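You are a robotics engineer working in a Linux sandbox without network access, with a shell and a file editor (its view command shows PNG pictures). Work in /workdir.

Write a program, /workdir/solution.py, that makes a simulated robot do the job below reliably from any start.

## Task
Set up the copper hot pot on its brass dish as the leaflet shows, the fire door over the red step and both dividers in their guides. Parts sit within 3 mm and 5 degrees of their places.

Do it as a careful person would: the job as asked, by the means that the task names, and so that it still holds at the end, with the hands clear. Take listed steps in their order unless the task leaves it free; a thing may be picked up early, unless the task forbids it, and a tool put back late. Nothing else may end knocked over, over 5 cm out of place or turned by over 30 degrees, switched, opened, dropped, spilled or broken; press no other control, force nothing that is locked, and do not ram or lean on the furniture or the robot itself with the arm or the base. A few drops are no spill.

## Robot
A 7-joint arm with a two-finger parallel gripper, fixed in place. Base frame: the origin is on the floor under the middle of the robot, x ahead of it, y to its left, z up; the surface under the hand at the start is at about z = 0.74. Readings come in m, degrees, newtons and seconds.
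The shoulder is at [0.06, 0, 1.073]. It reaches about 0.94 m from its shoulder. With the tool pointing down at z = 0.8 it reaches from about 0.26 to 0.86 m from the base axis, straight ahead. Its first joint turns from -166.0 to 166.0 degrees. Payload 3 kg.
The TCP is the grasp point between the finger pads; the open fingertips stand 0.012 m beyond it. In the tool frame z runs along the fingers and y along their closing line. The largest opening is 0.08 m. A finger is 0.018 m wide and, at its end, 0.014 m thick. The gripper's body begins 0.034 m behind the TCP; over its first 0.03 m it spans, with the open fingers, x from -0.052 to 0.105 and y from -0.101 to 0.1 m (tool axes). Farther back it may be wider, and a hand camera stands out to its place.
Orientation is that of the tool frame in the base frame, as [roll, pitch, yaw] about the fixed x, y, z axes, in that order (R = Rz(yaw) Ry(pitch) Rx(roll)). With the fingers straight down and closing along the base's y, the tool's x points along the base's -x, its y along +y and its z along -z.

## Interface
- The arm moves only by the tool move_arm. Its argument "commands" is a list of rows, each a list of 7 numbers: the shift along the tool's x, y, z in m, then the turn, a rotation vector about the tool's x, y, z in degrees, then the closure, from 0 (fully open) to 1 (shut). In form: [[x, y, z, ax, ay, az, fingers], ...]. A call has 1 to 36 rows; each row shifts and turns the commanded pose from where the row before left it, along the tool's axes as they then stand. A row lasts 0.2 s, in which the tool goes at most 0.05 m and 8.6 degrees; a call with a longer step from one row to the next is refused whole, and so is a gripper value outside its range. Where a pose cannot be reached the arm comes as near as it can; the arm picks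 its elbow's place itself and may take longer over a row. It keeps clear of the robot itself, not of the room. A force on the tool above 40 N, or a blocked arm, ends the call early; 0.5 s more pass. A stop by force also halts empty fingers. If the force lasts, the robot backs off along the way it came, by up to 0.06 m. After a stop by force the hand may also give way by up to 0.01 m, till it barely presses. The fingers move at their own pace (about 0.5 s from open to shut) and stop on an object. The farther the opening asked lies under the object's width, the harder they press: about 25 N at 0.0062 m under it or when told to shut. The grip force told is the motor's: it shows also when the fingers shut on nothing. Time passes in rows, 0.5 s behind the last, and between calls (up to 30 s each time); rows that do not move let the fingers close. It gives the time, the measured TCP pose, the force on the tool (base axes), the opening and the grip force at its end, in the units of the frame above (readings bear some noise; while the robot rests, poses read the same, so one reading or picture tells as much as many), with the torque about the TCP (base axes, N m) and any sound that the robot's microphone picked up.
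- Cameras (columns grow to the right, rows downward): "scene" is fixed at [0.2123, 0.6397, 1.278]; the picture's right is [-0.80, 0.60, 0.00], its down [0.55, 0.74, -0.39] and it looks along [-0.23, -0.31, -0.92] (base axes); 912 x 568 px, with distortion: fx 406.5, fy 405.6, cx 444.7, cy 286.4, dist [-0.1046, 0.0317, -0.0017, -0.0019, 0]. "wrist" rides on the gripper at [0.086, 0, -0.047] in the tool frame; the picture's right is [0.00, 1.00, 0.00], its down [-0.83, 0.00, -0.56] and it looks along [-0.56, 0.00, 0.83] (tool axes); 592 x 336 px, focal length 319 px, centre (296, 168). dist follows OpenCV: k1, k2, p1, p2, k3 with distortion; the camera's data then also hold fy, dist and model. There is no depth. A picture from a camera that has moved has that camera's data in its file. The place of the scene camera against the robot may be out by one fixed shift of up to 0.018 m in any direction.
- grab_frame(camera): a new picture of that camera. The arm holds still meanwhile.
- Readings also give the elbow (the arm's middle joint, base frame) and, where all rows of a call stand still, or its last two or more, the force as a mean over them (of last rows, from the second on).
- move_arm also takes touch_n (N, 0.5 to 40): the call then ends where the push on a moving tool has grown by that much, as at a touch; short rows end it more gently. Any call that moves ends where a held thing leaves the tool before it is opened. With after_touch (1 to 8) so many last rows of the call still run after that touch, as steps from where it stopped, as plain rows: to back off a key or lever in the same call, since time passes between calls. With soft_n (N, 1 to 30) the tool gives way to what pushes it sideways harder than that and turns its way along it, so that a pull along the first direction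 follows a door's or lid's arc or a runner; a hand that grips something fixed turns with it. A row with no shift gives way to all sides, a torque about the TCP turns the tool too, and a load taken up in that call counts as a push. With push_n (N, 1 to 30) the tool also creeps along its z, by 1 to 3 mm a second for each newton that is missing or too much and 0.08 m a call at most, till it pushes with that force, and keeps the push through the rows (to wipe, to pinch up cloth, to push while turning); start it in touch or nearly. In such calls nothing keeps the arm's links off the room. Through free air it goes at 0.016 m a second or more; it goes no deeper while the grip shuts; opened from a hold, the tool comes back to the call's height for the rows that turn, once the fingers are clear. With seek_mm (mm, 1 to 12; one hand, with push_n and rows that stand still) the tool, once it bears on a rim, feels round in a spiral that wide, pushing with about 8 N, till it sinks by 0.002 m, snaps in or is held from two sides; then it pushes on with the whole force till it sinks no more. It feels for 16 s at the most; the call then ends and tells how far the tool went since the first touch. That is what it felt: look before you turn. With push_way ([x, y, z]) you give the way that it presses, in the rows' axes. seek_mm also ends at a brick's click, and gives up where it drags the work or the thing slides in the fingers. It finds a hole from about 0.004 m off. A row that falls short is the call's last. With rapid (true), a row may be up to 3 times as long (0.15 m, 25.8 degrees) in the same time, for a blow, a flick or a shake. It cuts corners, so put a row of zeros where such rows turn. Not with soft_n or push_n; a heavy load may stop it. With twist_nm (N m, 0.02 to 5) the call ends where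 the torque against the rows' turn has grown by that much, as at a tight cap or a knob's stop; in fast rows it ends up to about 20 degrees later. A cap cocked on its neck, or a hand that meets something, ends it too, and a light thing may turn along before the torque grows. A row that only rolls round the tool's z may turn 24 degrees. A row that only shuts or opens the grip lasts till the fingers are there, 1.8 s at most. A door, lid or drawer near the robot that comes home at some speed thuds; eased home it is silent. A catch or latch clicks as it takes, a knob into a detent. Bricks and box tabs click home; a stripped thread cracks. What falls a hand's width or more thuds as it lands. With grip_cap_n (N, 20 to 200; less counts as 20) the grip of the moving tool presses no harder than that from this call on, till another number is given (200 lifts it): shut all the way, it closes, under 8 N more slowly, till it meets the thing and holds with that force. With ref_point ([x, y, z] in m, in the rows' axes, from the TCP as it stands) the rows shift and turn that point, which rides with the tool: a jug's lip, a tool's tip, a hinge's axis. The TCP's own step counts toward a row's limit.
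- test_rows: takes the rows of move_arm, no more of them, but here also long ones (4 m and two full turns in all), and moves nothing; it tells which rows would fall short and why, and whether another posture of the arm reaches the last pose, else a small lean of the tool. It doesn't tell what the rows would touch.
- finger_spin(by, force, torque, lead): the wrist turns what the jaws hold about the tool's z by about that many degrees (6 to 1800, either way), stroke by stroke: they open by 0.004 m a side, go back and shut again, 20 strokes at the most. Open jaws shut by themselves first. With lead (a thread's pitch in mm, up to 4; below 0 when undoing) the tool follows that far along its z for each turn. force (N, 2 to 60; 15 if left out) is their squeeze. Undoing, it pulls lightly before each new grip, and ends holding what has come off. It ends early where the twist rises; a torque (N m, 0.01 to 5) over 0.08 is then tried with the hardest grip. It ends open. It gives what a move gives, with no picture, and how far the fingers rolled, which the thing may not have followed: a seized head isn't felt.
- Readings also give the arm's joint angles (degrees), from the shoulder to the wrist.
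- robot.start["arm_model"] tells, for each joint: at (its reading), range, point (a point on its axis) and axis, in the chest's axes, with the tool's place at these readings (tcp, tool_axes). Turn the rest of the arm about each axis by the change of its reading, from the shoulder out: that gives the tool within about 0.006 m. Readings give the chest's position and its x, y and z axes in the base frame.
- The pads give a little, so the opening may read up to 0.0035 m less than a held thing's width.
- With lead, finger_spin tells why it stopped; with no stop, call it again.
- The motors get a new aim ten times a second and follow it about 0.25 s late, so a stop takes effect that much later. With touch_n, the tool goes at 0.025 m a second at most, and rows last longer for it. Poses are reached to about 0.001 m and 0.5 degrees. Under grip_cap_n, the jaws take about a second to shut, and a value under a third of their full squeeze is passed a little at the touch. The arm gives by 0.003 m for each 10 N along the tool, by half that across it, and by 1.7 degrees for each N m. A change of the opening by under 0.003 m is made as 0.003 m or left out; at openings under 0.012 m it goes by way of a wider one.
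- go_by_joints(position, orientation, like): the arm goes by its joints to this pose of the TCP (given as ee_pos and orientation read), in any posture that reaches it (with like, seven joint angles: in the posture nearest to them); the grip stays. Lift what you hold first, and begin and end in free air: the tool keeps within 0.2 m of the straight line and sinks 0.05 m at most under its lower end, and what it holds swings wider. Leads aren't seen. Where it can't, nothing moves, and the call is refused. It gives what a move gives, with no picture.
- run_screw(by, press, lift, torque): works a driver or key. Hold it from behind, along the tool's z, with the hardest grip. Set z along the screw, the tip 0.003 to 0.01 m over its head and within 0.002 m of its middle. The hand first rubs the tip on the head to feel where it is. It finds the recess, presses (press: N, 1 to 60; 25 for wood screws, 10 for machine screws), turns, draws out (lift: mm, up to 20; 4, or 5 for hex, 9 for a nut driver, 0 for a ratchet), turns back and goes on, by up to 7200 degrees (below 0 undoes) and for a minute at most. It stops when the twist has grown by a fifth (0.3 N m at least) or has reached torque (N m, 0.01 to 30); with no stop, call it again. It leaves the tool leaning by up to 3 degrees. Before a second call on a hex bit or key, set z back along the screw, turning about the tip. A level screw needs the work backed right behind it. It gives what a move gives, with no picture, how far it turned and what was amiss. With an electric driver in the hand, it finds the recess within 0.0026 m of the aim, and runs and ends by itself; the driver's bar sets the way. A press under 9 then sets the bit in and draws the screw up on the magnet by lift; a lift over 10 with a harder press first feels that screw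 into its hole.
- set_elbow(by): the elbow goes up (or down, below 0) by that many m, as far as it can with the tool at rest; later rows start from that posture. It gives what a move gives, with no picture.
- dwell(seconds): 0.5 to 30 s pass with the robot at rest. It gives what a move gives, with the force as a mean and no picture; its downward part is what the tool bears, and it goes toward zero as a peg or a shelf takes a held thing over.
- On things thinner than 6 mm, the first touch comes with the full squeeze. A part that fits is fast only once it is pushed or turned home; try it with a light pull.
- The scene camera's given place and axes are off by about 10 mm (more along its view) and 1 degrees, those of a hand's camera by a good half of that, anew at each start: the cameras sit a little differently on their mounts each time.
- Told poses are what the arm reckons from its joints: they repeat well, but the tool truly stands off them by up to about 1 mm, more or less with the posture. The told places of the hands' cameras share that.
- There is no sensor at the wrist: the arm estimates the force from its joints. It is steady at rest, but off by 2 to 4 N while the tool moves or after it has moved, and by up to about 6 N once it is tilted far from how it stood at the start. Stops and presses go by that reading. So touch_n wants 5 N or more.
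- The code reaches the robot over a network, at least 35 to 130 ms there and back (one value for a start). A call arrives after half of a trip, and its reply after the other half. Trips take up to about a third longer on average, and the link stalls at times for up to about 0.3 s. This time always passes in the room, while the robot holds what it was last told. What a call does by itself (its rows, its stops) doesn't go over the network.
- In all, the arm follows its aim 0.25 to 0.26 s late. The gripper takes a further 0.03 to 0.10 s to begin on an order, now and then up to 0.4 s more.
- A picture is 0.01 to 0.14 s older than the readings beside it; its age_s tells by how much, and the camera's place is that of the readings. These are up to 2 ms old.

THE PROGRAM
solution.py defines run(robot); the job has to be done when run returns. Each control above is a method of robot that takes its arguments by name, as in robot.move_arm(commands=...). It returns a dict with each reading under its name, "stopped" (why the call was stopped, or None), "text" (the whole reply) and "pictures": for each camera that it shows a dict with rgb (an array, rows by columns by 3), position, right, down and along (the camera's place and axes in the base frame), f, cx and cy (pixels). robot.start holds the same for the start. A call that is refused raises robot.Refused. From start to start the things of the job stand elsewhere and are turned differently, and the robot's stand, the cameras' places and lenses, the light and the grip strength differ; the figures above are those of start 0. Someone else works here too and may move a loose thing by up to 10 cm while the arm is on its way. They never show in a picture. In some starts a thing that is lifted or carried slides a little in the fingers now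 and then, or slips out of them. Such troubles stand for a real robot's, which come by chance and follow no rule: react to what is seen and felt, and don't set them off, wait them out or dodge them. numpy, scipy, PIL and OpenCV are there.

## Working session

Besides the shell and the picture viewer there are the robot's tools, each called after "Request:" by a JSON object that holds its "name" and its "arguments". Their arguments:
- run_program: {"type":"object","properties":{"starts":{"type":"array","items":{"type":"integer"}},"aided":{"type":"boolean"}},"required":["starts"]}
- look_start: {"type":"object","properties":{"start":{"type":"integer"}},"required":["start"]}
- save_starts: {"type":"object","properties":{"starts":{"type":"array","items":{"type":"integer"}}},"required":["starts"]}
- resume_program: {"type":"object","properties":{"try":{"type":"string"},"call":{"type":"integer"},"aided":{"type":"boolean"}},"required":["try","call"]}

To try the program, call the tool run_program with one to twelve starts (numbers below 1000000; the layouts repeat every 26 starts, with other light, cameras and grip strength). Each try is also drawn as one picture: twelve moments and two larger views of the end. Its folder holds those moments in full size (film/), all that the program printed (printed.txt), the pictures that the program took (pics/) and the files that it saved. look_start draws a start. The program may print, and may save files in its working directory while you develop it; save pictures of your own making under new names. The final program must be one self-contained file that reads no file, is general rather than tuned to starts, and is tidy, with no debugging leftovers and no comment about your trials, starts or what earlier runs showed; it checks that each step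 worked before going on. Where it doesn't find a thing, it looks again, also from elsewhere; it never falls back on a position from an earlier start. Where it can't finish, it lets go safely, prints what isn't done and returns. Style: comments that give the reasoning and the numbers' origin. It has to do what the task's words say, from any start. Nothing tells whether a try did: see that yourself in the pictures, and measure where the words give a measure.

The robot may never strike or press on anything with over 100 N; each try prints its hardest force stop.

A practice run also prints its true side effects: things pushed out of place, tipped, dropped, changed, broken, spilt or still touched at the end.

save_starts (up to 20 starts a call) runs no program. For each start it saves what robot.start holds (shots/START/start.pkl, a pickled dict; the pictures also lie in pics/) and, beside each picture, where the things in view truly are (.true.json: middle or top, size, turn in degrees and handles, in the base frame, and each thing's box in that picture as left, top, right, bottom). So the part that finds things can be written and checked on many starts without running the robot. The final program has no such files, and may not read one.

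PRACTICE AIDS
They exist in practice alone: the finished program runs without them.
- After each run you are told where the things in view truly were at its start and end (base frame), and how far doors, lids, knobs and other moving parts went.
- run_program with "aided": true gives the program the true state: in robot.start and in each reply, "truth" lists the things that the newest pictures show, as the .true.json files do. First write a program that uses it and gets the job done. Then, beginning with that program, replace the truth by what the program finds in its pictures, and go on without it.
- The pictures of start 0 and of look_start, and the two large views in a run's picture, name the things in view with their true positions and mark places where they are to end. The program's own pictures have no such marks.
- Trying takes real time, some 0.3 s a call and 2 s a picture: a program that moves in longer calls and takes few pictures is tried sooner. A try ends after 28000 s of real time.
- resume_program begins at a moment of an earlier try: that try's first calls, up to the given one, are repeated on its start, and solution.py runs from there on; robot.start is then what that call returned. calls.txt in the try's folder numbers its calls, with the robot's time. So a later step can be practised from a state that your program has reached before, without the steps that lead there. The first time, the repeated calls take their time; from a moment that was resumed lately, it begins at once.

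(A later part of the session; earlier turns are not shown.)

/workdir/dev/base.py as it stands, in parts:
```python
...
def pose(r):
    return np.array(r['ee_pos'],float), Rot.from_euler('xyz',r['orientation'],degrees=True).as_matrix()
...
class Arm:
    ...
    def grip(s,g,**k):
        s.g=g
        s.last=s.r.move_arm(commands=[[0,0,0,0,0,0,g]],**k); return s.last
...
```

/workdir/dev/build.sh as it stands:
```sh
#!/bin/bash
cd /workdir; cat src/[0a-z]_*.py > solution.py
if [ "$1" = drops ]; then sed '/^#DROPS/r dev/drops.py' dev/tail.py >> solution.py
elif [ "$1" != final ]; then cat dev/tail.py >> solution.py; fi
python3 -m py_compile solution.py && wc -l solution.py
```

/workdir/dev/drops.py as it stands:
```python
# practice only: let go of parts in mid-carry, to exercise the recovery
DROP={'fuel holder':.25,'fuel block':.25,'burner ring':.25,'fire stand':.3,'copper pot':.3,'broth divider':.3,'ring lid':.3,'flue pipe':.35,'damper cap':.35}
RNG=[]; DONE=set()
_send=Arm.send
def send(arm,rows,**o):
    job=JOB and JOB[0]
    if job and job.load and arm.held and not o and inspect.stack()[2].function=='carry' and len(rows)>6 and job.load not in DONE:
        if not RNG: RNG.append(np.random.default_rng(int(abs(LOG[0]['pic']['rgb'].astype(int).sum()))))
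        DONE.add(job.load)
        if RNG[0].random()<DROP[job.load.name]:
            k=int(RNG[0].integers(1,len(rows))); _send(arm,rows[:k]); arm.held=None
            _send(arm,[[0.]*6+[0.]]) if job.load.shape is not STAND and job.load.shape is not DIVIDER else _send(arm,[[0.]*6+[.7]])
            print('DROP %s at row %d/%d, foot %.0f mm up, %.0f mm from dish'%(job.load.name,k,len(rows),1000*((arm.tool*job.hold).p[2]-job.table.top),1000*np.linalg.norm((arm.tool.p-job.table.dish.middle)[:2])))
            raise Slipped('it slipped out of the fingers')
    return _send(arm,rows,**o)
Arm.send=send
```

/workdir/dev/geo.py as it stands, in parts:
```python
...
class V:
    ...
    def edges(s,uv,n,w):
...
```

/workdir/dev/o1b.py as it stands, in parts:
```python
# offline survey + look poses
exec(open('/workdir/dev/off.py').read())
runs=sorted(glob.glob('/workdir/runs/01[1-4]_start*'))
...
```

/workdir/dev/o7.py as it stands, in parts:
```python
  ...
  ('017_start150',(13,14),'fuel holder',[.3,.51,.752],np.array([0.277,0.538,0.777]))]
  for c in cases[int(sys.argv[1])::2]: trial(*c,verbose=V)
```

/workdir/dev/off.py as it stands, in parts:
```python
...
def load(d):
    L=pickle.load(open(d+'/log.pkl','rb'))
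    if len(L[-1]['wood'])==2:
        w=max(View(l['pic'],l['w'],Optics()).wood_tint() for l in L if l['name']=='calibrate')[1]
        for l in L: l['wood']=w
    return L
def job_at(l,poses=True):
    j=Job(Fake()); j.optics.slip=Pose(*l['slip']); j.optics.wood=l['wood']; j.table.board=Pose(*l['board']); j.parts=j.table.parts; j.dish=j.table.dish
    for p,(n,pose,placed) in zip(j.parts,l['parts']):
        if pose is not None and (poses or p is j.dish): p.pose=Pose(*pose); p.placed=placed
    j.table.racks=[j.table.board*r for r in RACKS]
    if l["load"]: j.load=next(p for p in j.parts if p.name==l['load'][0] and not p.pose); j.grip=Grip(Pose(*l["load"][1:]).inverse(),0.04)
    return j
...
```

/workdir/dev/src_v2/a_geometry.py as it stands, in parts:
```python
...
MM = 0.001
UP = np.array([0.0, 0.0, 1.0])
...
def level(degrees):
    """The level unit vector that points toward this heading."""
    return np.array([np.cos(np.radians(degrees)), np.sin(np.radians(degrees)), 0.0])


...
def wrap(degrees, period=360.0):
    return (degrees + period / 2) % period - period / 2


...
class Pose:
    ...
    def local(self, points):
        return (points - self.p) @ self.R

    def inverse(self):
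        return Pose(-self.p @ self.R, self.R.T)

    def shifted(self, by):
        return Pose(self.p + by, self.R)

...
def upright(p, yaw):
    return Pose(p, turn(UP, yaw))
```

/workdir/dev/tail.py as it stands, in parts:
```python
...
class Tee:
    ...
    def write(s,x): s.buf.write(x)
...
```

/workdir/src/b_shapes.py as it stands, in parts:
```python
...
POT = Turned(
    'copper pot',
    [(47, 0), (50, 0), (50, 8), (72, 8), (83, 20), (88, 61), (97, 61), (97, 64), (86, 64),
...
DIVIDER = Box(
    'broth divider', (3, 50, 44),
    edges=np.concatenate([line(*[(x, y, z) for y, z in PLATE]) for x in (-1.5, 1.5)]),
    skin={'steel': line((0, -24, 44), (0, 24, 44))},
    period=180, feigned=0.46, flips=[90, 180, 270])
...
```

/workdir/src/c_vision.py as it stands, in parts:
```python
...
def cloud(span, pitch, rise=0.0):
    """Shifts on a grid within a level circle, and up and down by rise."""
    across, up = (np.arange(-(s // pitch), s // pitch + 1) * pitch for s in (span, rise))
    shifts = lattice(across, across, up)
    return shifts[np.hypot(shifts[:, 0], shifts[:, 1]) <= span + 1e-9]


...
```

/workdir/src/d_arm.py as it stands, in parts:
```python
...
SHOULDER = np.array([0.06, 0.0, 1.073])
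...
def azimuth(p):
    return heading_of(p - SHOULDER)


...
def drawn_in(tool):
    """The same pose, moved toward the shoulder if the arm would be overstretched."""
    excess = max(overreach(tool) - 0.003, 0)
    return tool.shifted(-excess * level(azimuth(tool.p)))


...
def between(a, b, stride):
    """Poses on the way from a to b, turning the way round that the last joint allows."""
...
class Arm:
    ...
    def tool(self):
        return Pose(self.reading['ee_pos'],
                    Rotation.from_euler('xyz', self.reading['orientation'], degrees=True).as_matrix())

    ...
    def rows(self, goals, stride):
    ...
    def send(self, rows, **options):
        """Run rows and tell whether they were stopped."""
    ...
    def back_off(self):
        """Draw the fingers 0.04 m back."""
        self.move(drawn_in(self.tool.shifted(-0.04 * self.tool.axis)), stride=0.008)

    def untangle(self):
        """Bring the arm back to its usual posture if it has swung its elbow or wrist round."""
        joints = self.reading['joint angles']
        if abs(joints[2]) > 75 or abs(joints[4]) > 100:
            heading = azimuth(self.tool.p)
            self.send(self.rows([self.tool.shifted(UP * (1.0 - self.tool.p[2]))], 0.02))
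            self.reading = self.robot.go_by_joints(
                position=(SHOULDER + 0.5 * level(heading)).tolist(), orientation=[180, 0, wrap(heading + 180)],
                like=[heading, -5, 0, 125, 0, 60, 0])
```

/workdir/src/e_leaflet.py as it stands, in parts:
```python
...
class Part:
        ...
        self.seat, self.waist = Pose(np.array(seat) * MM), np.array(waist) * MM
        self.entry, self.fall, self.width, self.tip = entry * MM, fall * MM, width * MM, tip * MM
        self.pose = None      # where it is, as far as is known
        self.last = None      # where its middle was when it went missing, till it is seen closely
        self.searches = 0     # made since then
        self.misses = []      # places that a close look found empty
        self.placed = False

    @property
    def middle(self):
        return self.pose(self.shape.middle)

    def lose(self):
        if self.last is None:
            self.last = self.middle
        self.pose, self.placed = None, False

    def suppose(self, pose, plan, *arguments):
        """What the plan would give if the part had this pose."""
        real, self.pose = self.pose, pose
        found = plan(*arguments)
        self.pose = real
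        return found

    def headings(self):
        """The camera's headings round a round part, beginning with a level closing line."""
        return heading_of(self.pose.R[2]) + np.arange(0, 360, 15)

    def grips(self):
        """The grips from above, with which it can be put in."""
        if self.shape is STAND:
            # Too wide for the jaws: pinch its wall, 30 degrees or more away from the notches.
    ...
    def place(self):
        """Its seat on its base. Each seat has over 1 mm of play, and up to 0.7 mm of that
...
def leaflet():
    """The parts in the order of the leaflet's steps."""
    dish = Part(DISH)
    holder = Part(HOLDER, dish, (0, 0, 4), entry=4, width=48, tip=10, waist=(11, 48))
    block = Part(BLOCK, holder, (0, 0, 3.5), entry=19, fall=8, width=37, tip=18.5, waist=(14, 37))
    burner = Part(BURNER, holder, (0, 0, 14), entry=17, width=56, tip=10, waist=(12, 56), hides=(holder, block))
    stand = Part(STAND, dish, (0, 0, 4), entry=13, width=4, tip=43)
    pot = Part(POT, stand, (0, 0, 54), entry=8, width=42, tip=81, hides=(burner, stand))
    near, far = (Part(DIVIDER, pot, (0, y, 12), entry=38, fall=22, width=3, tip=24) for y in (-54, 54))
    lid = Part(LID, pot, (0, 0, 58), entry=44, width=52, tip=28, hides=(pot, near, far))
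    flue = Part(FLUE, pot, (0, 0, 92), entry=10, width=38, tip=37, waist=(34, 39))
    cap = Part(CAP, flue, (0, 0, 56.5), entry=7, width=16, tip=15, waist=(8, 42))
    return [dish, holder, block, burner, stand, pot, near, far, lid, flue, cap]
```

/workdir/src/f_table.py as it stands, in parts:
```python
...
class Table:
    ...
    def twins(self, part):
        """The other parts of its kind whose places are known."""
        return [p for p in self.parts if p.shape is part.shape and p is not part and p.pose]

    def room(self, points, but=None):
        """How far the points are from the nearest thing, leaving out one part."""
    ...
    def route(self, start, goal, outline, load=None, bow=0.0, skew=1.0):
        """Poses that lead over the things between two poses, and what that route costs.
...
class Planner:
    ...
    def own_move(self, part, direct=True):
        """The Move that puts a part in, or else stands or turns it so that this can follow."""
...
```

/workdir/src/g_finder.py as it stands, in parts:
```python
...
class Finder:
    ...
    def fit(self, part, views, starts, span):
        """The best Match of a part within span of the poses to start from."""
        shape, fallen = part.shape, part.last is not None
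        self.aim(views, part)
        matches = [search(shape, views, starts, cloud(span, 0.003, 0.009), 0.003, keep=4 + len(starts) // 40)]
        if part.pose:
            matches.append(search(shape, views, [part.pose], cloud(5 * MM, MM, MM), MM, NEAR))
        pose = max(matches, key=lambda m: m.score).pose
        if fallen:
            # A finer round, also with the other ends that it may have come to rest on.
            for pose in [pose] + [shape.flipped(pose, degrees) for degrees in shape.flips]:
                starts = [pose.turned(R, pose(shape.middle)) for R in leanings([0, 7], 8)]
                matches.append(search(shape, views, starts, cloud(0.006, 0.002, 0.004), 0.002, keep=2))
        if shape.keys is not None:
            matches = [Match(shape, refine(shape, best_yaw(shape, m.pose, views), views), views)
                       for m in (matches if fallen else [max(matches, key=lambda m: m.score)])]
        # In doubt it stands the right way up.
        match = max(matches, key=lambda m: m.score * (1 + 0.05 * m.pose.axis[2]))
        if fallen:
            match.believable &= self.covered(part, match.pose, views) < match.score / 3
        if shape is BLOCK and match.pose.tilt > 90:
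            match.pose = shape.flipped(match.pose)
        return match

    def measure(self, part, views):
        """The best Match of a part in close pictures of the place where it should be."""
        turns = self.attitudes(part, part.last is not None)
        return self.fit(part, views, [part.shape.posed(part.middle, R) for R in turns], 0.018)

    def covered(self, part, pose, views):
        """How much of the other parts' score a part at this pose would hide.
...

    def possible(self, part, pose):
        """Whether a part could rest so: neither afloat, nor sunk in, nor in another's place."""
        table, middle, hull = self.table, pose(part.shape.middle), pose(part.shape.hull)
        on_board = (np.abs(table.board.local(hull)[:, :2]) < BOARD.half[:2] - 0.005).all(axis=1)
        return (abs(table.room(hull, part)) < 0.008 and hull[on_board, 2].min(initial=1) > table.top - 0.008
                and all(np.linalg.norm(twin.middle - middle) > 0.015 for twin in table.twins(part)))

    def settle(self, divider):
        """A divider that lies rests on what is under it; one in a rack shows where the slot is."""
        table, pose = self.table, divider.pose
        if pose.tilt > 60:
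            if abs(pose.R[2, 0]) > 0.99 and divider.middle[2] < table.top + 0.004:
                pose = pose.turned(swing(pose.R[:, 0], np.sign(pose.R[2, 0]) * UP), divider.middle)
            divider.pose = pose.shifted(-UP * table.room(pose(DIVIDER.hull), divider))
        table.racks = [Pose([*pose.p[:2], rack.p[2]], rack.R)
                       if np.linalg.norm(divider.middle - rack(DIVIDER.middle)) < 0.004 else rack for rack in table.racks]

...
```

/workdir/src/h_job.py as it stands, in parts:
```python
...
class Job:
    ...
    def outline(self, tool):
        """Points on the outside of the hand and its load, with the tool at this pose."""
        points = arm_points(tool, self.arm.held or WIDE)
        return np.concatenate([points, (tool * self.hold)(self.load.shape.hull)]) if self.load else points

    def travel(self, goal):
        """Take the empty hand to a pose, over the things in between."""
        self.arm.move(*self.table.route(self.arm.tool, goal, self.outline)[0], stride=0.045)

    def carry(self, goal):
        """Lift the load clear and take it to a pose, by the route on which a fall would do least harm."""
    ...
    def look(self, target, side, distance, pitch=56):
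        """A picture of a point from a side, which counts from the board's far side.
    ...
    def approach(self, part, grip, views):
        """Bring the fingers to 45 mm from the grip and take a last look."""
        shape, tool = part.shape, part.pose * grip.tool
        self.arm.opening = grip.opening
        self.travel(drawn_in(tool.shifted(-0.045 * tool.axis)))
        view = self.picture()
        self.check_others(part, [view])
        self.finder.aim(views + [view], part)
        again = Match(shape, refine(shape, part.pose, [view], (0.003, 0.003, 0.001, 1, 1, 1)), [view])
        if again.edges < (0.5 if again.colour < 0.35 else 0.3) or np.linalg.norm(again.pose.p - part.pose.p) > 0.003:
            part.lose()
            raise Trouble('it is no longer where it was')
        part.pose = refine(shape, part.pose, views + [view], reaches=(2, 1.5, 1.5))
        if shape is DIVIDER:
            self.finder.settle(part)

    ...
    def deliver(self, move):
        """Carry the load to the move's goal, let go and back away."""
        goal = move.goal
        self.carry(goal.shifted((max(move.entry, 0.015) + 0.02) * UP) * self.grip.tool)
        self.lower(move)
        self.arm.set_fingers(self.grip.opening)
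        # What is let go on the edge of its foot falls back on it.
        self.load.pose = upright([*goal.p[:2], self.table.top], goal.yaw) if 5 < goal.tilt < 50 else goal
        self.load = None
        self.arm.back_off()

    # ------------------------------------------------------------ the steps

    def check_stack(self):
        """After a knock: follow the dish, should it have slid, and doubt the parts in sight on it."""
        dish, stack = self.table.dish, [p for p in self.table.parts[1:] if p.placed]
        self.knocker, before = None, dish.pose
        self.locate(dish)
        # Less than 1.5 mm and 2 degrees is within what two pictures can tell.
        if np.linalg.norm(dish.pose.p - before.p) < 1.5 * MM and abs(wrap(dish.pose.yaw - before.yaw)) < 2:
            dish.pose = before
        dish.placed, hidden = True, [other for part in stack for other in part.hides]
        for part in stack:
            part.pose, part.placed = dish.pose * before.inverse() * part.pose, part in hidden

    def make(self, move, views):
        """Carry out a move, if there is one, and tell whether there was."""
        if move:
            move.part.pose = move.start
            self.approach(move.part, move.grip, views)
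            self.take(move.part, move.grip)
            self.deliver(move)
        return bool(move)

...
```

View /tmp/a.png

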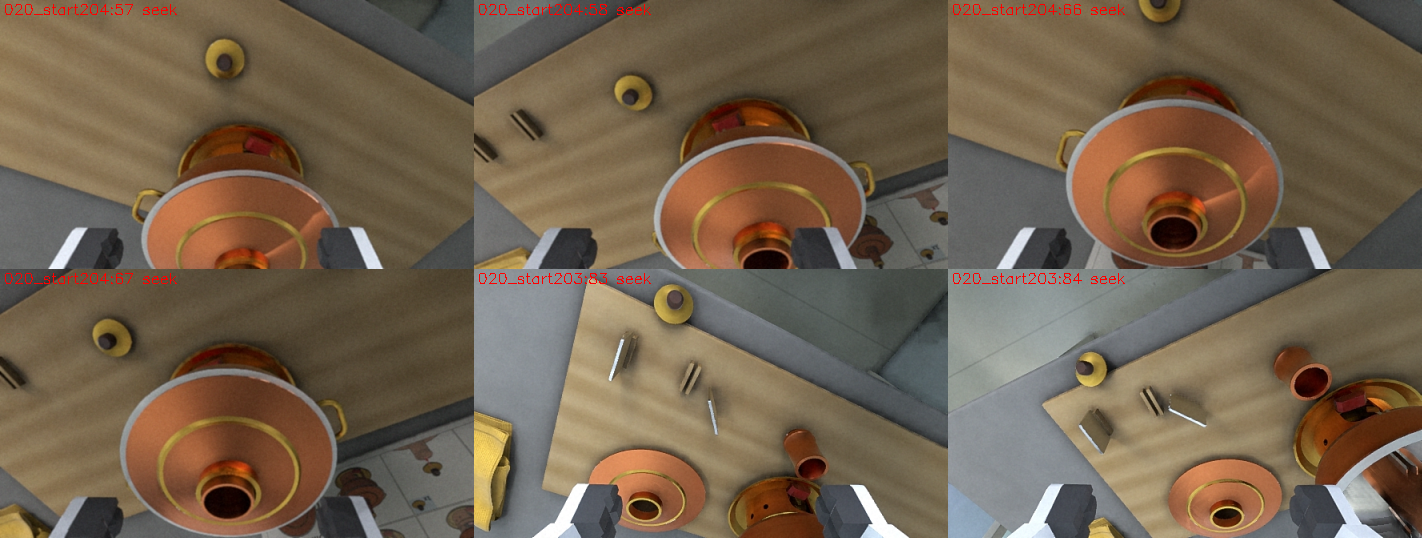

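```bash
cd /workdir && cat > /tmp/t.py <<'EOF'
exec(open('/workdir/dev/off.py').read())
L=load('runs/020_start201'); last=None
for i,l in enumerate(L):
    s=[(t['name'][-5:],t['yaw'],t['centre'][:2]) for t in l['truth'] if t['name'] in('copper pot',)]
    if s and s!=last: print(i,l['part'],l['name'],l['call'],s); last=s
E=pickle.load(open('runs/020_start203/events.pkl','rb'))
for e in E:
    if 104<=e[0]<=112: print(e[0],e[2],e[6],e[7],e[8],e[4],e[9][-150:].replace('\n',' ') if e[0] in(107,108) else '')
EOF
python3 /tmp/t.py; grep -A9 "move broth" runs/020_start201/full.txt | cut -c1-140 | tail -12; sed -n 105,110p runs/020_start203/calls.txt | cut -c1-200
```

```text
0  find_dish 2 [('r pot', -45.0, [0.262, 0.786])]
32 copper pot locate 111 [('r pot', -45.0, [0.412, 0.606])]
47 ring lid locate 187 [('r pot', -49.0, [0.412, 0.607])]
104 [0.147, 0.5869, 0.7894] [-56.2, -42.2, 142.4, 119.7, -76.2, 23.3, -37.2] 3 move None 
105 [0.1674, 0.5974, 0.7705] [-59.0, -46.7, 142.2, 116.1, -76.7, 20.0, -37.1] 10 feel None 
106 [0.1672, 0.5972, 0.7704] [-58.9, -46.7, 142.0, 116.1, -76.9, 19.8, -37.0] 1 set_fingers None 
107 [0.167, 0.5975, 0.8005] [-58.8, -41.7, 141.9, 118.5, -76.1, 21.5, -40.7] 5 move None ow a turn about the tool's z of: [70.0, -170.0] chest position: [-0.0, 0.0001, 1.0728] chest axes: [[1.0, 0.0, 0.0], [0.0, 1.0, 0.0], [0.0, 0.0, 1.0]]
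108 [0.3102, 0.5468, 0.8298] [-115.7, -40.3, 163.5, 111.9, -89.6, -32.8, 25.3] 24 move None rn about the tool's z of: [90.0, -230.0] chest position: [-0.0, 0.0001, 1.0728] chest axes: [[1.0, -0.0001, 0.0], [0.0001, 1.0, 0.0], [0.0, 0.0, 1.0]]
109 [0.31, 0.5467, 0.8596] [-115.7, -36.8, 163.5, 110.7, -97.5, -32.7, 33.6] 5 move None 
110 [0.2915, 0.5446, 0.8289] [-113.7, -40.8, 163.8, 105.5, -108.4, -32.5, 39.1] 25 move None 
111 [0.2915, 0.5453, 0.8041] [-114.4, -43.6, 164.4, 106.1, -102.9, -31.6, 33.1] 26 feel stopped in row 10: the force on the tool changed by as much as was asked; the commanded pose now lies on the row's line, as far along as the tool got 
112 [0.2914, 0.5453, 0.8038] [-114.4, -43.5, 164.4, 106.4, -102.3, -31.4, 32.3] 18 feel stopped in row 3: the force on the tool changed by as much as was asked; the commanded pose now lies on the row's line, as far along as the tool got 
   locate   broth divider err [-0.2 -0.4 -0.8] tilt 0.1/0 yaw 134.8/135.0 e0.75 c0.85 s0.99
--
   move broth divider from tilt 0 to seat tilt 0: width 3 part lean 0 world lean 0/0 room 9.9 short 0, call 153
   feel take: short 0.5 lean 0 bearing 14 [0.1, -0.6, -0.4]
   width 3.0
   feel lower: short 2.9 lean 0 bearing -14 [-0.5, -2.1, 4.6]
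== broth divider  call 165 pic 42 t=401
   locate   broth divider err [ 0.1 -0.8 -0.8] tilt 0.3/0 yaw -45.2/-45.0 e0.78 c1.00 s0.99
   off place [ 0.5  1.7 -0.1] tilt 0.3 rel dish [ 0.8 55.7 70.2]
== ring lid  call 169 pic 44 t=408
   locate   ring lid      err [-0.5 -1.1 -0.4] tilt 0.3/0 e0.83 c0.96 s1.00
   move ring lid from tilt 0 to seat tilt 0: width 52 part lean 0 world lean 0/0 room 27.4 short 0, call 173
105 249.9 s move_arm
106 251.4 s move_arm
107 253.9 s move_arm
108 258.8 s move_arm
109 261.4 s move_arm
110 263.0 s move_arm
```

```bash
cd /workdir && cat > /tmp/t.py <<'EOF'
exec(open('/workdir/dev/off.py').read())
L=load('runs/020_start201')
for i in range(40,50):
    l=L[i]; print(i,l['part'],l['name'],l['call'],[(t['name'][-5:],t['yaw'],t['centre']) for t in l['truth'] if t['name'] in('copper pot','fire stand','ring lid')])
E=pickle.load(open('runs/020_start201/events.pkl','rb'))
for e in E:
    if 176<=e[0]<=186: print(e[0],e[2],e[3],e[5],e[6],e[7],e[8],(e[4] or '')[:20])
for d in sorted(glob.glob('runs/0[12]*/events.pkl'))[-40:]:
    E=pickle.load(open(d,'rb')); J=np.array([e[6] for e in E])
    if np.abs(J[:,2]).max()>60 or np.abs(J[:,4]).max()>90: print(d[5:18],'j3 max %.0f j5 max %.0f'%(np.abs(J[:,2]).max(),np.abs(J[:,4]).max()),'calls over', [e[0] for e in E if abs(e[6][2])>75][:12])
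print('pot yaw at the end vs dish')
for d in sorted(glob.glob('runs/0[12]*/log.pkl')):
    try: L=pickle.load(open(d,'rb'))
    except Exception: continue
    g=lambda n:[t for l in L for t in l.get('truth',[]) if t['name']==n]
    if g('copper pot') and g('brass dish') and g('copper pot')[-1]['centre'][2]>.85: print(int(wrap(g('copper pot')[-1]['yaw']-g('brass dish')[-1]['yaw'],180)),end='/'); print(int(wrap(g('fire stand')[-1]['yaw']-g('brass dish')[-1]['yaw'])),end=' ')
EOF
python3 /tmp/t.py
```

```text
40 broth divider locate 153 [('stand', -44.0, [0.412, 0.606, 0.788]), ('r pot', -45.0, [0.412, 0.606, 0.862]), ('g lid', -44.0, [0.677, 0.448, 0.77])]
41 broth divider approach 155 [('stand', -44.0, [0.412, 0.606, 0.788]), ('r pot', -45.0, [0.412, 0.606, 0.862]), ('g lid', -44.0, [0.677, 0.448, 0.77])]
42 broth divider locate 167 [('stand', -44.0, [0.412, 0.606, 0.788]), ('r pot', -45.0, [0.412, 0.606, 0.862]), ('g lid', -44.0, [0.677, 0.448, 0.77])]
43 broth divider locate 169 [('stand', -44.0, [0.412, 0.606, 0.788]), ('r pot', -45.0, [0.412, 0.606, 0.862]), ('g lid', -44.0, [0.677, 0.448, 0.77])]
44 ring lid locate 171 [('stand', -44.0, [0.412, 0.606, 0.788]), ('r pot', -45.0, [0.412, 0.606, 0.862]), ('g lid', -44.0, [0.677, 0.448, 0.77])]
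45 ring lid locate 173 [('stand', -44.0, [0.412, 0.606, 0.788]), ('r pot', -45.0, [0.412, 0.606, 0.862]), ('g lid', -44.0, [0.677, 0.448, 0.77])]
46 ring lid approach 175 [('stand', -44.0, [0.412, 0.606, 0.788]), ('r pot', -45.0, [0.412, 0.606, 0.862]), ('g lid', -44.0, [0.677, 0.448, 0.77])]
47 ring lid locate 187 [('stand', -49.0, [0.413, 0.607, 0.788]), ('r pot', -49.0, [0.412, 0.607, 0.862]), ('g lid', -20.0, [0.412, 0.606, 0.887])]
48 ring lid locate 189 [('stand', -49.0, [0.413, 0.607, 0.788]), ('r pot', -49.0, [0.412, 0.607, 0.862]), ('g lid', -20.0, [0.412, 0.606, 0.887])]
49 flue pipe locate 191 [('stand', -49.0, [0.413, 0.607, 0.788]), ('r pot', -49.0, [0.412, 0.607, 0.862]), ('g lid', -20.0, [0.412, 0.606, 0.887])]
176 [0.6759, 0.4464, 0.8222] 0.07 [0.3, -1.8, 0.0] [24.9, 57.8, 16.8, 68.0, -17.4, 56.2, -15.6] 3 move 
177 [0.6758, 0.4466, 0.7912] 0.07 [1.6, -1.0, 0.4] [25.3, 61.1, 16.3, 66.6, -17.5, 54.1, -15.5] 11 feel 
178 [0.6757, 0.4465, 0.7911] 0.0522 [1.6, -0.6, 0.2] [25.3, 61.1, 16.2, 66.8, -17.6, 54.0, -15.4] 1 set_fingers 
179 [0.6759, 0.4472, 0.8213] 0.0522 [-0.3, -1.1, -3.7] [24.9, 58.0, 16.7, 67.8, -17.0, 56.2, -15.5] 5 move 
180 [0.4118, 0.6053, 0.9721] 0.0519 [-0.1, -1.3, -3.8] [39.5, 34.7, 25.6, 87.1, -16.2, 61.9, -5.5] 20 move 
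181 [0.4115, 0.6057, 0.9552] 0.0519 [0.3, -0.7, -0.8] [39.7, 35.8, 25.3, 87.9, -16.7, 60.1, -5.2] 5 feel 
182 [0.412, 0.6053, 0.9194] 0.0519 [1.1, -2.2, -1.4] [40.2, 38.4, 24.3, 89.2, -17.9, 56.4, -4.5] 36 feel 
183 [0.4119, 0.6054, 0.9095] 0.0527 [0.9, -1.5, -1.6] [40.4, 39.3, 24.1, 89.2, -18.1, 55.7, -4.4] 15 feel stopped in row 12: t
184 [0.4122, 0.6053, 0.9104] 0.0697 [0.6, -1.3, 0.4] [40.4, 39.2, 24.1, 89.2, -18.1, 55.7, -4.4] 1 set_fingers 
185 [0.4111, 0.6056, 0.9498] 0.0697 [1.6, -3.1, -2.0] [39.9, 36.2, 25.0, 88.0, -16.8, 59.7, -5.1] 7 move 
186 [0.4207, 0.5563, 1.0398] 0.0798 [0.8, -1.2, -0.4] [30.2, 24.4, 31.7, 94.0, -13.6, 65.2, -34.6] 8 move 
011_start36/e j3 max 60 j5 max 42 calls over []
011_start37/e j3 max 62 j5 max 50 calls over []
012_start48/e j3 max 69 j5 max 42 calls over []
013_start46/e j3 max 65 j5 max 58 calls over []
014_start62/e j3 max 76 j5 max 163 calls over [48, 49]
015_start72/e j3 max 95 j5 max 45 calls over [200, 202, 204, 246, 248, 250, 267, 269, 271, 307, 309, 311]
017_start133/ j3 max 74 j5 max 53 calls over []
017_start150/ j3 max 132 j5 max 63 calls over [74, 78, 80, 84, 86, 88, 90, 92, 282, 284, 292, 301]
018_start159/ j3 max 60 j5 max 60 calls over []
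019_start166/ j3 max 69 j5 max 51 calls over []
020_start201/ j3 max 56 j5 max 116 calls over []
020_start203/ j3 max 164 j5 max 131 calls over [66, 68, 70, 72, 74, 76, 78, 80, 82, 84, 86, 88]
pot yaw at the end vs dish
0/-1 0/0 0/1 0/0 1/0 -1/0 0/1 0/0 -2/-2 2/1 -4/-4 1/1 1/-1 0/0 
```

```bash
cd /workdir && cat > /tmp/t.py <<'EOF'
exec(open('/workdir/dev/off.py').read())
L=load('runs/020_start201'); j=job_at(L[46]); T=j.table; p=T.parts[8]
m=j.planner.own_move(p); start=m.start*m.grip.tool
j.load,j.grip,p.pose=p,m.grip,None; j.arm.held=.052
lifted=start.shifted(.03*UP); goal=m.goal.shifted(.064*UP)*m.grip.tool
bends = [(0, 1), *itertools.product((-0.04, 0.04, -0.08, 0.08), (0.5, 1, 2))]
R=[(T.route(lifted, goal, j.outline, j.load, *b),b) for b in bends]
print([(b,round(r[1]*1000,1)) for r,b in R])
way=min(R,key=lambda r:r[0][1])[0][0]; at=lifted
for g in way:
    for t in between(at,g,.03): print(T.dish.pose.local((t*j.hold).p)*1000,'room %.0f'%(1000*T.room(j.outline(t))))
    at=g
EOF
python3 /tmp/t.py; ls runs/020_start201/film; sed -n 177,187p runs/020_start201/calls.txt | tr '\n' ';'
```

```text
[((0, 1), np.float64(81.3)), ((-0.04, 0.5), np.float64(87.9)), ((-0.04, 1), np.float64(81.0)), ((-0.04, 2), np.float64(86.1)), ((0.04, 0.5), np.float64(85.3)), ((0.04, 1), np.float64(86.2)), ((0.04, 2), np.float64(87.7)), ((-0.08, 0.5), np.float64(272.8)), ((-0.08, 1), np.float64(209.4)), ((-0.08, 2), np.float64(106.5)), ((0.08, 0.5), np.float64(91.7)), ((0.08, 1), np.float64(90.6)), ((0.08, 2), np.float64(97.9))]
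[300.4  73.1  40.4] room 40
[276.9  76.6  40.4] room 40
[253.4  79.6  40.4] room 31
[230.2  81.7  51. ] room 28
[222.5  82.   77.1] room 32
[214.9  82.3 103.2] room 25
[207.2  82.6 129.3] room 28
[184.6  82.  137.5] room 24
[162.5  79.7 137.6] room 15
[140.8  75.4 139.7] room 17
[130.2  72.3 156.1] room 34
[119.6  69.2 172.5] room 31
[ 98.8  61.1 175.4] room 19
[ 78.5  51.3 175.4] room 15
[ 58.5  39.9 175.4] room 15
[ 38.8  27.3 175.4] room 20
[ 19.4  13.9 175.4] room 32
[  0.    0.  180.3] room 40
[  0.    0.  180.3] room 40
00_0s.png
01_30s.png
02_64s.png
03_90s.png
04_122s.png
05_163s.png
06_198s.png
07_253s.png
08_326s.png
09_408s.png
10_490s.png
11_623s.png
177 425.7 s move_arm;178 427.2 s move_arm;179 429.6 s move_arm;180 434.1 s move_arm;181 435.7 s move_arm;182 443.5 s move_arm;183 446.4 s move_arm;184 447.5 s move_arm;185 449.4 s move_arm;186 451.9 s move_arm;187 451.9 s grab_frame;
```

```bash
cd /workdir && cat > solution.py <<'EOF'
def run(robot):
    r = robot.grab_frame(camera='scene')
    print([(t['name'], t['centre'], t['yaw'], t['tilt']) for t in r['truth'] if t['name'] in ('copper pot', 'fire stand', 'ring lid')])
    robot.grab_frame(camera='wrist')
EOF
```

```text
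(no output)
```

Request:
{"name": "resume_program", "arguments": {"try": "020_start201", "call": 180, "aided": true}}

```text
start 201: the program ran to its end; ended at 434 s after 2 calls; force stops 0; side effects: hp lid is still touched; picture: runs/021_start201/film.png
truly, at the start (base frame, m): fuel holder middle [0.104, 0.663, 0.763], turned -50.0 degrees; fuel block middle [0.246, 0.544, 0.766], turned 137.0 degrees; burner ring middle [0.301, 0.511, 0.765], turned -127.0 degrees; fire stand middle [-0.004, 0.756, 0.778], turned -150.0 degrees; copper pot middle [0.262, 0.786, 0.803], turned -45.0 degrees; broth divider middle [0.461, 0.331, 0.774], turned -45.0 degrees; broth divider middle [0.518, 0.274, 0.774], turned -45.0 degrees; ring lid middle [0.677, 0.448, 0.77], turned -44.0 degrees; flue pipe middle [0.489, 0.47, 0.783], turned -13.0 degrees; damper cap middle [0.265, 0.427, 0.759], turned -169.0 degrees; bamboo board middle [0.38, 0.575, 0.752], turned -45.0 degrees; brass dish middle [0.412, 0.607, 0.76], turned -45.0 degrees
truly, at the end (base frame, m): copper pot middle [0.412, 0.606, 0.862], turned -45.0 degrees; ring lid middle [0.412, 0.606, 0.944], turned -27.0 degrees; bamboo board middle [0.38, 0.575, 0.752], turned -45.0 degrees; hot pot leaflet middle [0.531, 0.948, 0.873], turned -26.0 degrees
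[('copper pot', [0.412, 0.606, 0.862], -45.0, 0), ('ring lid', [0.412, 0.606, 0.944], -27.0, 0)]
```

Request:
{"name": "resume_program", "arguments": {"try": "020_start201", "call": 182, "aided": true}}

```text
start 201: the program ran to its end; ended at 444 s after 2 calls; force stops 0; side effects: hp lid is still touched; picture: runs/022_start201/film.png
truly, at the start (base frame, m): fuel holder middle [0.104, 0.663, 0.763], turned -50.0 degrees; fuel block middle [0.246, 0.544, 0.766], turned 137.0 degrees; burner ring middle [0.301, 0.511, 0.765], turned -127.0 degrees; fire stand middle [-0.004, 0.756, 0.778], turned -150.0 degrees; copper pot middle [0.262, 0.786, 0.803], turned -45.0 degrees; broth divider middle [0.461, 0.331, 0.774], turned -45.0 degrees; broth divider middle [0.518, 0.274, 0.774], turned -45.0 degrees; ring lid middle [0.677, 0.448, 0.77], turned -44.0 degrees; flue pipe middle [0.489, 0.47, 0.783], turned -13.0 degrees; damper cap middle [0.265, 0.427, 0.759], turned -169.0 degrees; bamboo board middle [0.38, 0.575, 0.752], turned -45.0 degrees; brass dish middle [0.412, 0.607, 0.76], turned -45.0 degrees
truly, at the end (base frame, m): copper pot middle [0.412, 0.606, 0.862], turned -45.0 degrees; ring lid middle [0.412, 0.606, 0.899], turned -28.0 degrees; bamboo board middle [0.38, 0.575, 0.752], turned -45.0 degrees; hot pot leaflet middle [0.531, 0.948, 0.873], turned -26.0 degrees
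[('copper pot', [0.412, 0.606, 0.862], -45.0, 0), ('ring lid', [0.412, 0.606, 0.899], -28.0, 1)]
```

Request:
{"name": "resume_program", "arguments": {"try": "020_start201", "call": 183, "aided": true}}

```text
start 201: the program ran to its end; ended at 447 s after 2 calls; force stops 0; side effects: hp lid is still touched; picture: runs/023_start201/film.png
truly, at the start (base frame, m): fuel holder middle [0.104, 0.663, 0.763], turned -50.0 degrees; fuel block middle [0.246, 0.544, 0.766], turned 137.0 degrees; burner ring middle [0.301, 0.511, 0.765], turned -127.0 degrees; fire stand middle [-0.004, 0.756, 0.778], turned -150.0 degrees; copper pot middle [0.262, 0.786, 0.803], turned -45.0 degrees; broth divider middle [0.461, 0.331, 0.774], turned -45.0 degrees; broth divider middle [0.518, 0.274, 0.774], turned -45.0 degrees; ring lid middle [0.677, 0.448, 0.77], turned -44.0 degrees; flue pipe middle [0.489, 0.47, 0.783], turned -13.0 degrees; damper cap middle [0.265, 0.427, 0.759], turned -169.0 degrees; bamboo board middle [0.38, 0.575, 0.752], turned -45.0 degrees; brass dish middle [0.412, 0.607, 0.76], turned -45.0 degrees
truly, at the end (base frame, m): copper pot middle [0.412, 0.606, 0.862], turned -45.0 degrees; ring lid middle [0.412, 0.606, 0.887], turned -27.0 degrees; bamboo board middle [0.38, 0.575, 0.752], turned -45.0 degrees; hot pot leaflet middle [0.531, 0.948, 0.873], turned -26.0 degrees
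[('copper pot', [0.412, 0.606, 0.862], -45.0, 0), ('ring lid', [0.412, 0.606, 0.887], -27.0, 0)]
```

```bash
cd /workdir && cat > solution.py <<'EOF'
def run(robot):
    def show(tag):
        r = robot.grab_frame(camera='scene')
        print(tag, r['ee_pos'], r['grip_width'], [(t['name'], t['centre'], t['yaw'], t['tilt']) for t in r['truth'] if t['name'] in ('copper pot', 'fire stand', 'ring lid')])
    show('held')
    robot.move_arm(commands=[[0, 0, 0, 0, 0, 0, 1 - 0.07 / 0.08]]); show('open')
    robot.move_arm(commands=[[0, 0, -0.04 / 6, 0, 0, 0, 1 - 0.07 / 0.08]] * 6); show('up')
    for i in range(3):
        robot.dwell(seconds=5); show('wait')
EOF
```

```text
(no output)
```

Request:
{"name": "resume_program", "arguments": {"try": "020_start201", "call": 183, "aided": true}}

```text
start 201: the program crashed; ended at 447 s after 1 calls; force stops 0; side effects: hp lid is still touched; picture: runs/024_start201/film.png
truly, at the start (base frame, m): fuel holder middle [0.104, 0.663, 0.763], turned -50.0 degrees; fuel block middle [0.246, 0.544, 0.766], turned 137.0 degrees; burner ring middle [0.301, 0.511, 0.765], turned -127.0 degrees; fire stand middle [-0.004, 0.756, 0.778], turned -150.0 degrees; copper pot middle [0.262, 0.786, 0.803], turned -45.0 degrees; broth divider middle [0.461, 0.331, 0.774], turned -45.0 degrees; broth divider middle [0.518, 0.274, 0.774], turned -45.0 degrees; ring lid middle [0.677, 0.448, 0.77], turned -44.0 degrees; flue pipe middle [0.489, 0.47, 0.783], turned -13.0 degrees; damper cap middle [0.265, 0.427, 0.759], turned -169.0 degrees; bamboo board middle [0.38, 0.575, 0.752], turned -45.0 degrees; brass dish middle [0.412, 0.607, 0.76], turned -45.0 degrees
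truly, at the end (base frame, m): copper pot middle [0.412, 0.606, 0.862], turned -45.0 degrees; ring lid middle [0.412, 0.607, 0.887], turned -28.0 degrees; flue pipe middle [0.489, 0.47, 0.783], turned -13.0 degrees; bamboo board middle [0.38, 0.575, 0.752], turned -45.0 degrees; hot pot leaflet middle [0.531, 0.948, 0.873], turned -26.0 degrees
Traceback (most recent call last):
  File "solution.py", line 5, in run
    show('held')
    ~~~~^^^^^^^^
  File "solution.py", line 4, in show
    print(tag, r['ee_pos'], r['grip_width'], [(t['name'], t['centre'], t['yaw'], t['tilt']) for t in r['truth'] if t['name'] in ('copper pot', 'fire stand', 'ring lid')])
               ~^^^^^^^^^^
KeyError: 'ee_pos'
```

```bash
cd /workdir && sed -i "s/r\['ee_pos'\], r\['grip_width'\], //" solution.py
```

```text
(no output)
```

Request:
{"name": "resume_program", "arguments": {"try": "020_start201", "call": 183, "aided": true}}

```text
start 201: the program ran to its end; ended at 467 s after 11 calls; force stops 0; side effects: none; picture: runs/025_start201/film.png
truly, at the start (base frame, m): fuel holder middle [0.104, 0.663, 0.763], turned -50.0 degrees; fuel block middle [0.246, 0.544, 0.766], turned 137.0 degrees; burner ring middle [0.301, 0.511, 0.765], turned -127.0 degrees; fire stand middle [-0.004, 0.756, 0.778], turned -150.0 degrees; copper pot middle [0.262, 0.786, 0.803], turned -45.0 degrees; broth divider middle [0.461, 0.331, 0.774], turned -45.0 degrees; broth divider middle [0.518, 0.274, 0.774], turned -45.0 degrees; ring lid middle [0.677, 0.448, 0.77], turned -44.0 degrees; flue pipe middle [0.489, 0.47, 0.783], turned -13.0 degrees; damper cap middle [0.265, 0.427, 0.759], turned -169.0 degrees; bamboo board middle [0.38, 0.575, 0.752], turned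 -45.0 degrees; brass dish middle [0.412, 0.607, 0.76], turned -45.0 degrees
truly, at the end (base frame, m): copper pot middle [0.412, 0.606, 0.862], turned -45.0 degrees; ring lid middle [0.412, 0.607, 0.887], turned -28.0 degrees; bamboo board middle [0.38, 0.575, 0.752], turned -45.0 degrees; hot pot leaflet middle [0.531, 0.948, 0.873], turned -26.0 degrees
held [('copper pot', [0.412, 0.606, 0.862], -45.0, 0), ('ring lid', [0.412, 0.607, 0.887], -28.0, 0)]
open [('copper pot', [0.412, 0.606, 0.862], -45.0, 0), ('ring lid', [0.412, 0.607, 0.887], -28.0, 0)]
up [('copper pot', [0.412, 0.606, 0.862], -45.0, 0), ('ring lid', [0.412, 0.607, 0.887], -28.0, 0)]
wait [('copper pot', [0.412, 0.606, 0.862], -45.0, 0), ('ring lid', [0.412, 0.607, 0.887], -28.0, 0)]
wait [('copper pot', [0.412, 0.606, 0.862], -45.0, 0), ('ring lid', [0.412, 0.607, 0.887], -28.0, 0)]
wait [('copper pot', [0.412, 0.606, 0.862], -45.0, 0), ('ring lid', [0.412, 0.607, 0.887], -28.0, 0)]
```

```bash
cd /workdir && python3 - <<'EOF'
def sub(f, a, b):
    s=open(f).read(); assert s.count(a)==1, (f, a[:50], s.count(a)); open(f,'w').write(s.replace(a,b))
f='src/g_finder.py'
s=open(f).read()
i=s.index('    def possible(self'); j=s.index('    def settle(self')
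open(f,'w').write(s[:i]+'''    def possible(self, part, pose):
        """Whether a part could rest so: neither afloat, nor sunk in, nor in another's place."""
        table, shape = self.table, part.shape
        points = pose(np.concatenate([shape.hull, shape.edges[:, 0]]))
        # The walls are thin: what reaches through one is told by no small shift setting it free.
        # A divider does reach into racks and guides, which are taken for solid.
        free = (part.last is None or shape is DIVIDER
                or any(table.room(points + shift, part) > -MM for shift in cloud(0.004, 0.002, 0.006)))
        return (free and abs(table.room(points, part)) < 0.008
                and all(np.linalg.norm(twin.middle - pose(shape.middle)) > 0.015 for twin in table.twins(part)))

'''+s[j:])
sub(f,"match.believable &= self.covered(part, match.pose, views) < match.score / 3","match.believable &= self.possible(part, match.pose) and self.covered(part, match.pose, views) < match.score / 3")
sub('src/e_leaflet.py','hides=(burner, stand))','hides=(dish, burner, stand))')
f='src/d_arm.py'
s=open(f).read()
i=s.index('    def untangle(self):')
open(f,'w').write(s[:i]+'''    @property
    def tangled(self):
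        """Whether the elbow or the wrist has swung round, so that joints will run into their stops."""
        joints = self.reading['joint angles']
        return abs(joints[2]) > 75 or abs(joints[4]) > 100

    def untangle(self):
        """Bring the arm back to its usual posture, high over the table."""
        heading = azimuth(self.tool.p)
        self.send(self.rows([drawn_in(self.tool.shifted(UP * (1.06 - self.tool.p[2])))], 0.02))
        self.reading = self.robot.go_by_joints(
            position=(SHOULDER + 0.5 * level(heading)).tolist(), orientation=[180, 0, wrap(heading + 180)],
            like=[heading, -5, 0, 125, 0, 60, 0])


''')
f='src/h_job.py'
sub(f,'''        """Take the empty hand to a pose, over the things in between."""
''','''        """Take the empty hand to a pose, over the things in between."""
        if self.arm.tangled:
            self.arm.untangle()
''')
sub(f,'''        self.travel(drawn_in(tool.shifted(-0.045 * tool.axis)))
''','''        for _ in range(2):
            self.travel(drawn_in(tool.shifted(-0.045 * tool.axis)))
            if not self.arm.tangled:
                break
''')
sub(f,'''            arm.back_off()
            arm.untangle()
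''','''            arm.back_off()
''')
s=open(f).read()
i=s.index('    def check_stack(self):'); j=s.index('    def make(self, move')
open(f,'w').write(s[:i]+'''    def check_stack(self):
        """After a knock: follow the dish, should it have slid, and doubt the parts in sight on it."""
        dish, stack = self.table.dish, [p for p in self.table.parts[1:] if p.placed]
        self.knocker, hidden = None, [other for part in stack for other in part.hides]
        if dish not in hidden:
            match = self.finder.measure(dish, [self.look(dish.middle, side, 0.235) for side in (55, -55)])
            # Less than 1.5 mm and 2 degrees is within what two pictures can tell.
            if match.believable and (np.linalg.norm((match.pose.p - dish.pose.p)[:2]) > 1.5 * MM
                                     or abs(wrap(match.pose.yaw - dish.pose.yaw)) > 2):
                slide = upright([*match.pose.p[:2], dish.pose.p[2]], match.pose.yaw) * dish.pose.inverse()
                for part in [dish] + stack:
                    part.pose = slide * part.pose
        for part in stack:
            part.placed = part in hidden

'''+s[j:])
f='dev/o7.py'
sub(f,"  for c in cases","""  cases+=[('020_start204',(57,58),'flue pipe',[.614,.265,.752],np.array([0.258,0.669,0.021])),('020_start201',(52,53),'flue pipe',[.412,.606,.752],None),
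  ('020_start203',(22,23),'fuel block',[.24,.48,.752],None),('020_start203',(38,39),'fuel block',[.29,.545,.752],None),('020_start203',(59,60),'fire stand',[.3,.55,.752],None),('020_start203',(108,109),'damper cap',[.37,.23,.752],None)]
  for c in cases""")
EOF
(python3 dev/o7.py 0 > /tmp/o0 2>&1 & python3 dev/o7.py 1 > /tmp/o1 2>&1; wait; cat /tmp/o0 /tmp/o1)
```

```text
019_start160 (30, 31) fire stand -> (array([ 1.8, -0.5,  0.6]), 'tilt 90/-1') worth 94  41s
019_start165 (55, 56) broth divider -> (array([ 0.4, -0.5, -0. ]), 'tilt 89/-1') worth 55  5s
018_start159 (82, 83) flue pipe -> None worth 3  46s
018_start176 (85, 86) flue pipe -> (array([ 0.7,  6.1, -4. ]), 'tilt 57/-1') worth 29  28s
020_start204 (57, 58) flue pipe -> None worth 3  44s
020_start203 (22, 23) fuel block -> (array([-0.9,  0.5, -1.3]), 'tilt 89/90') worth 58  2s
020_start203 (59, 60) fire stand -> (array([-1. , -0.3, -0.4]), 'tilt 26/26') worth 221  39s
019_start161 (48, 49) fire stand -> (array([ 0.6, -0.1, -0.3]), 'tilt 42/-1') worth 171  48s
018_start159 (78, 79) flue pipe -> (array([356.3,   4.9, 136.6]), 'tilt 126/-1') worth 15  46s
018_start159 (86, 87) flue pipe -> None worth 3  42s
017_start150 (13, 14) fuel holder -> (array([ 0. , -0.8,  0.1]), 'tilt 52/-1') worth 33  2s
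020_start201 (52, 53) flue pipe -> (array([-0.2, -0.8, -9.9]), 'tilt 0/0') worth 22  36s
020_start203 (38, 39) fuel block -> (array([-0.4, -0.1, -0.7]), 'tilt 27/154') worth 76  2s
020_start203 (108, 109) damper cap -> (array([ 0.8,  0.2, -0.4]), 'tilt 33/34') worth 61  3s
```

```bash
cd /workdir && dev/build.sh
```

```text
1953 solution.py
```

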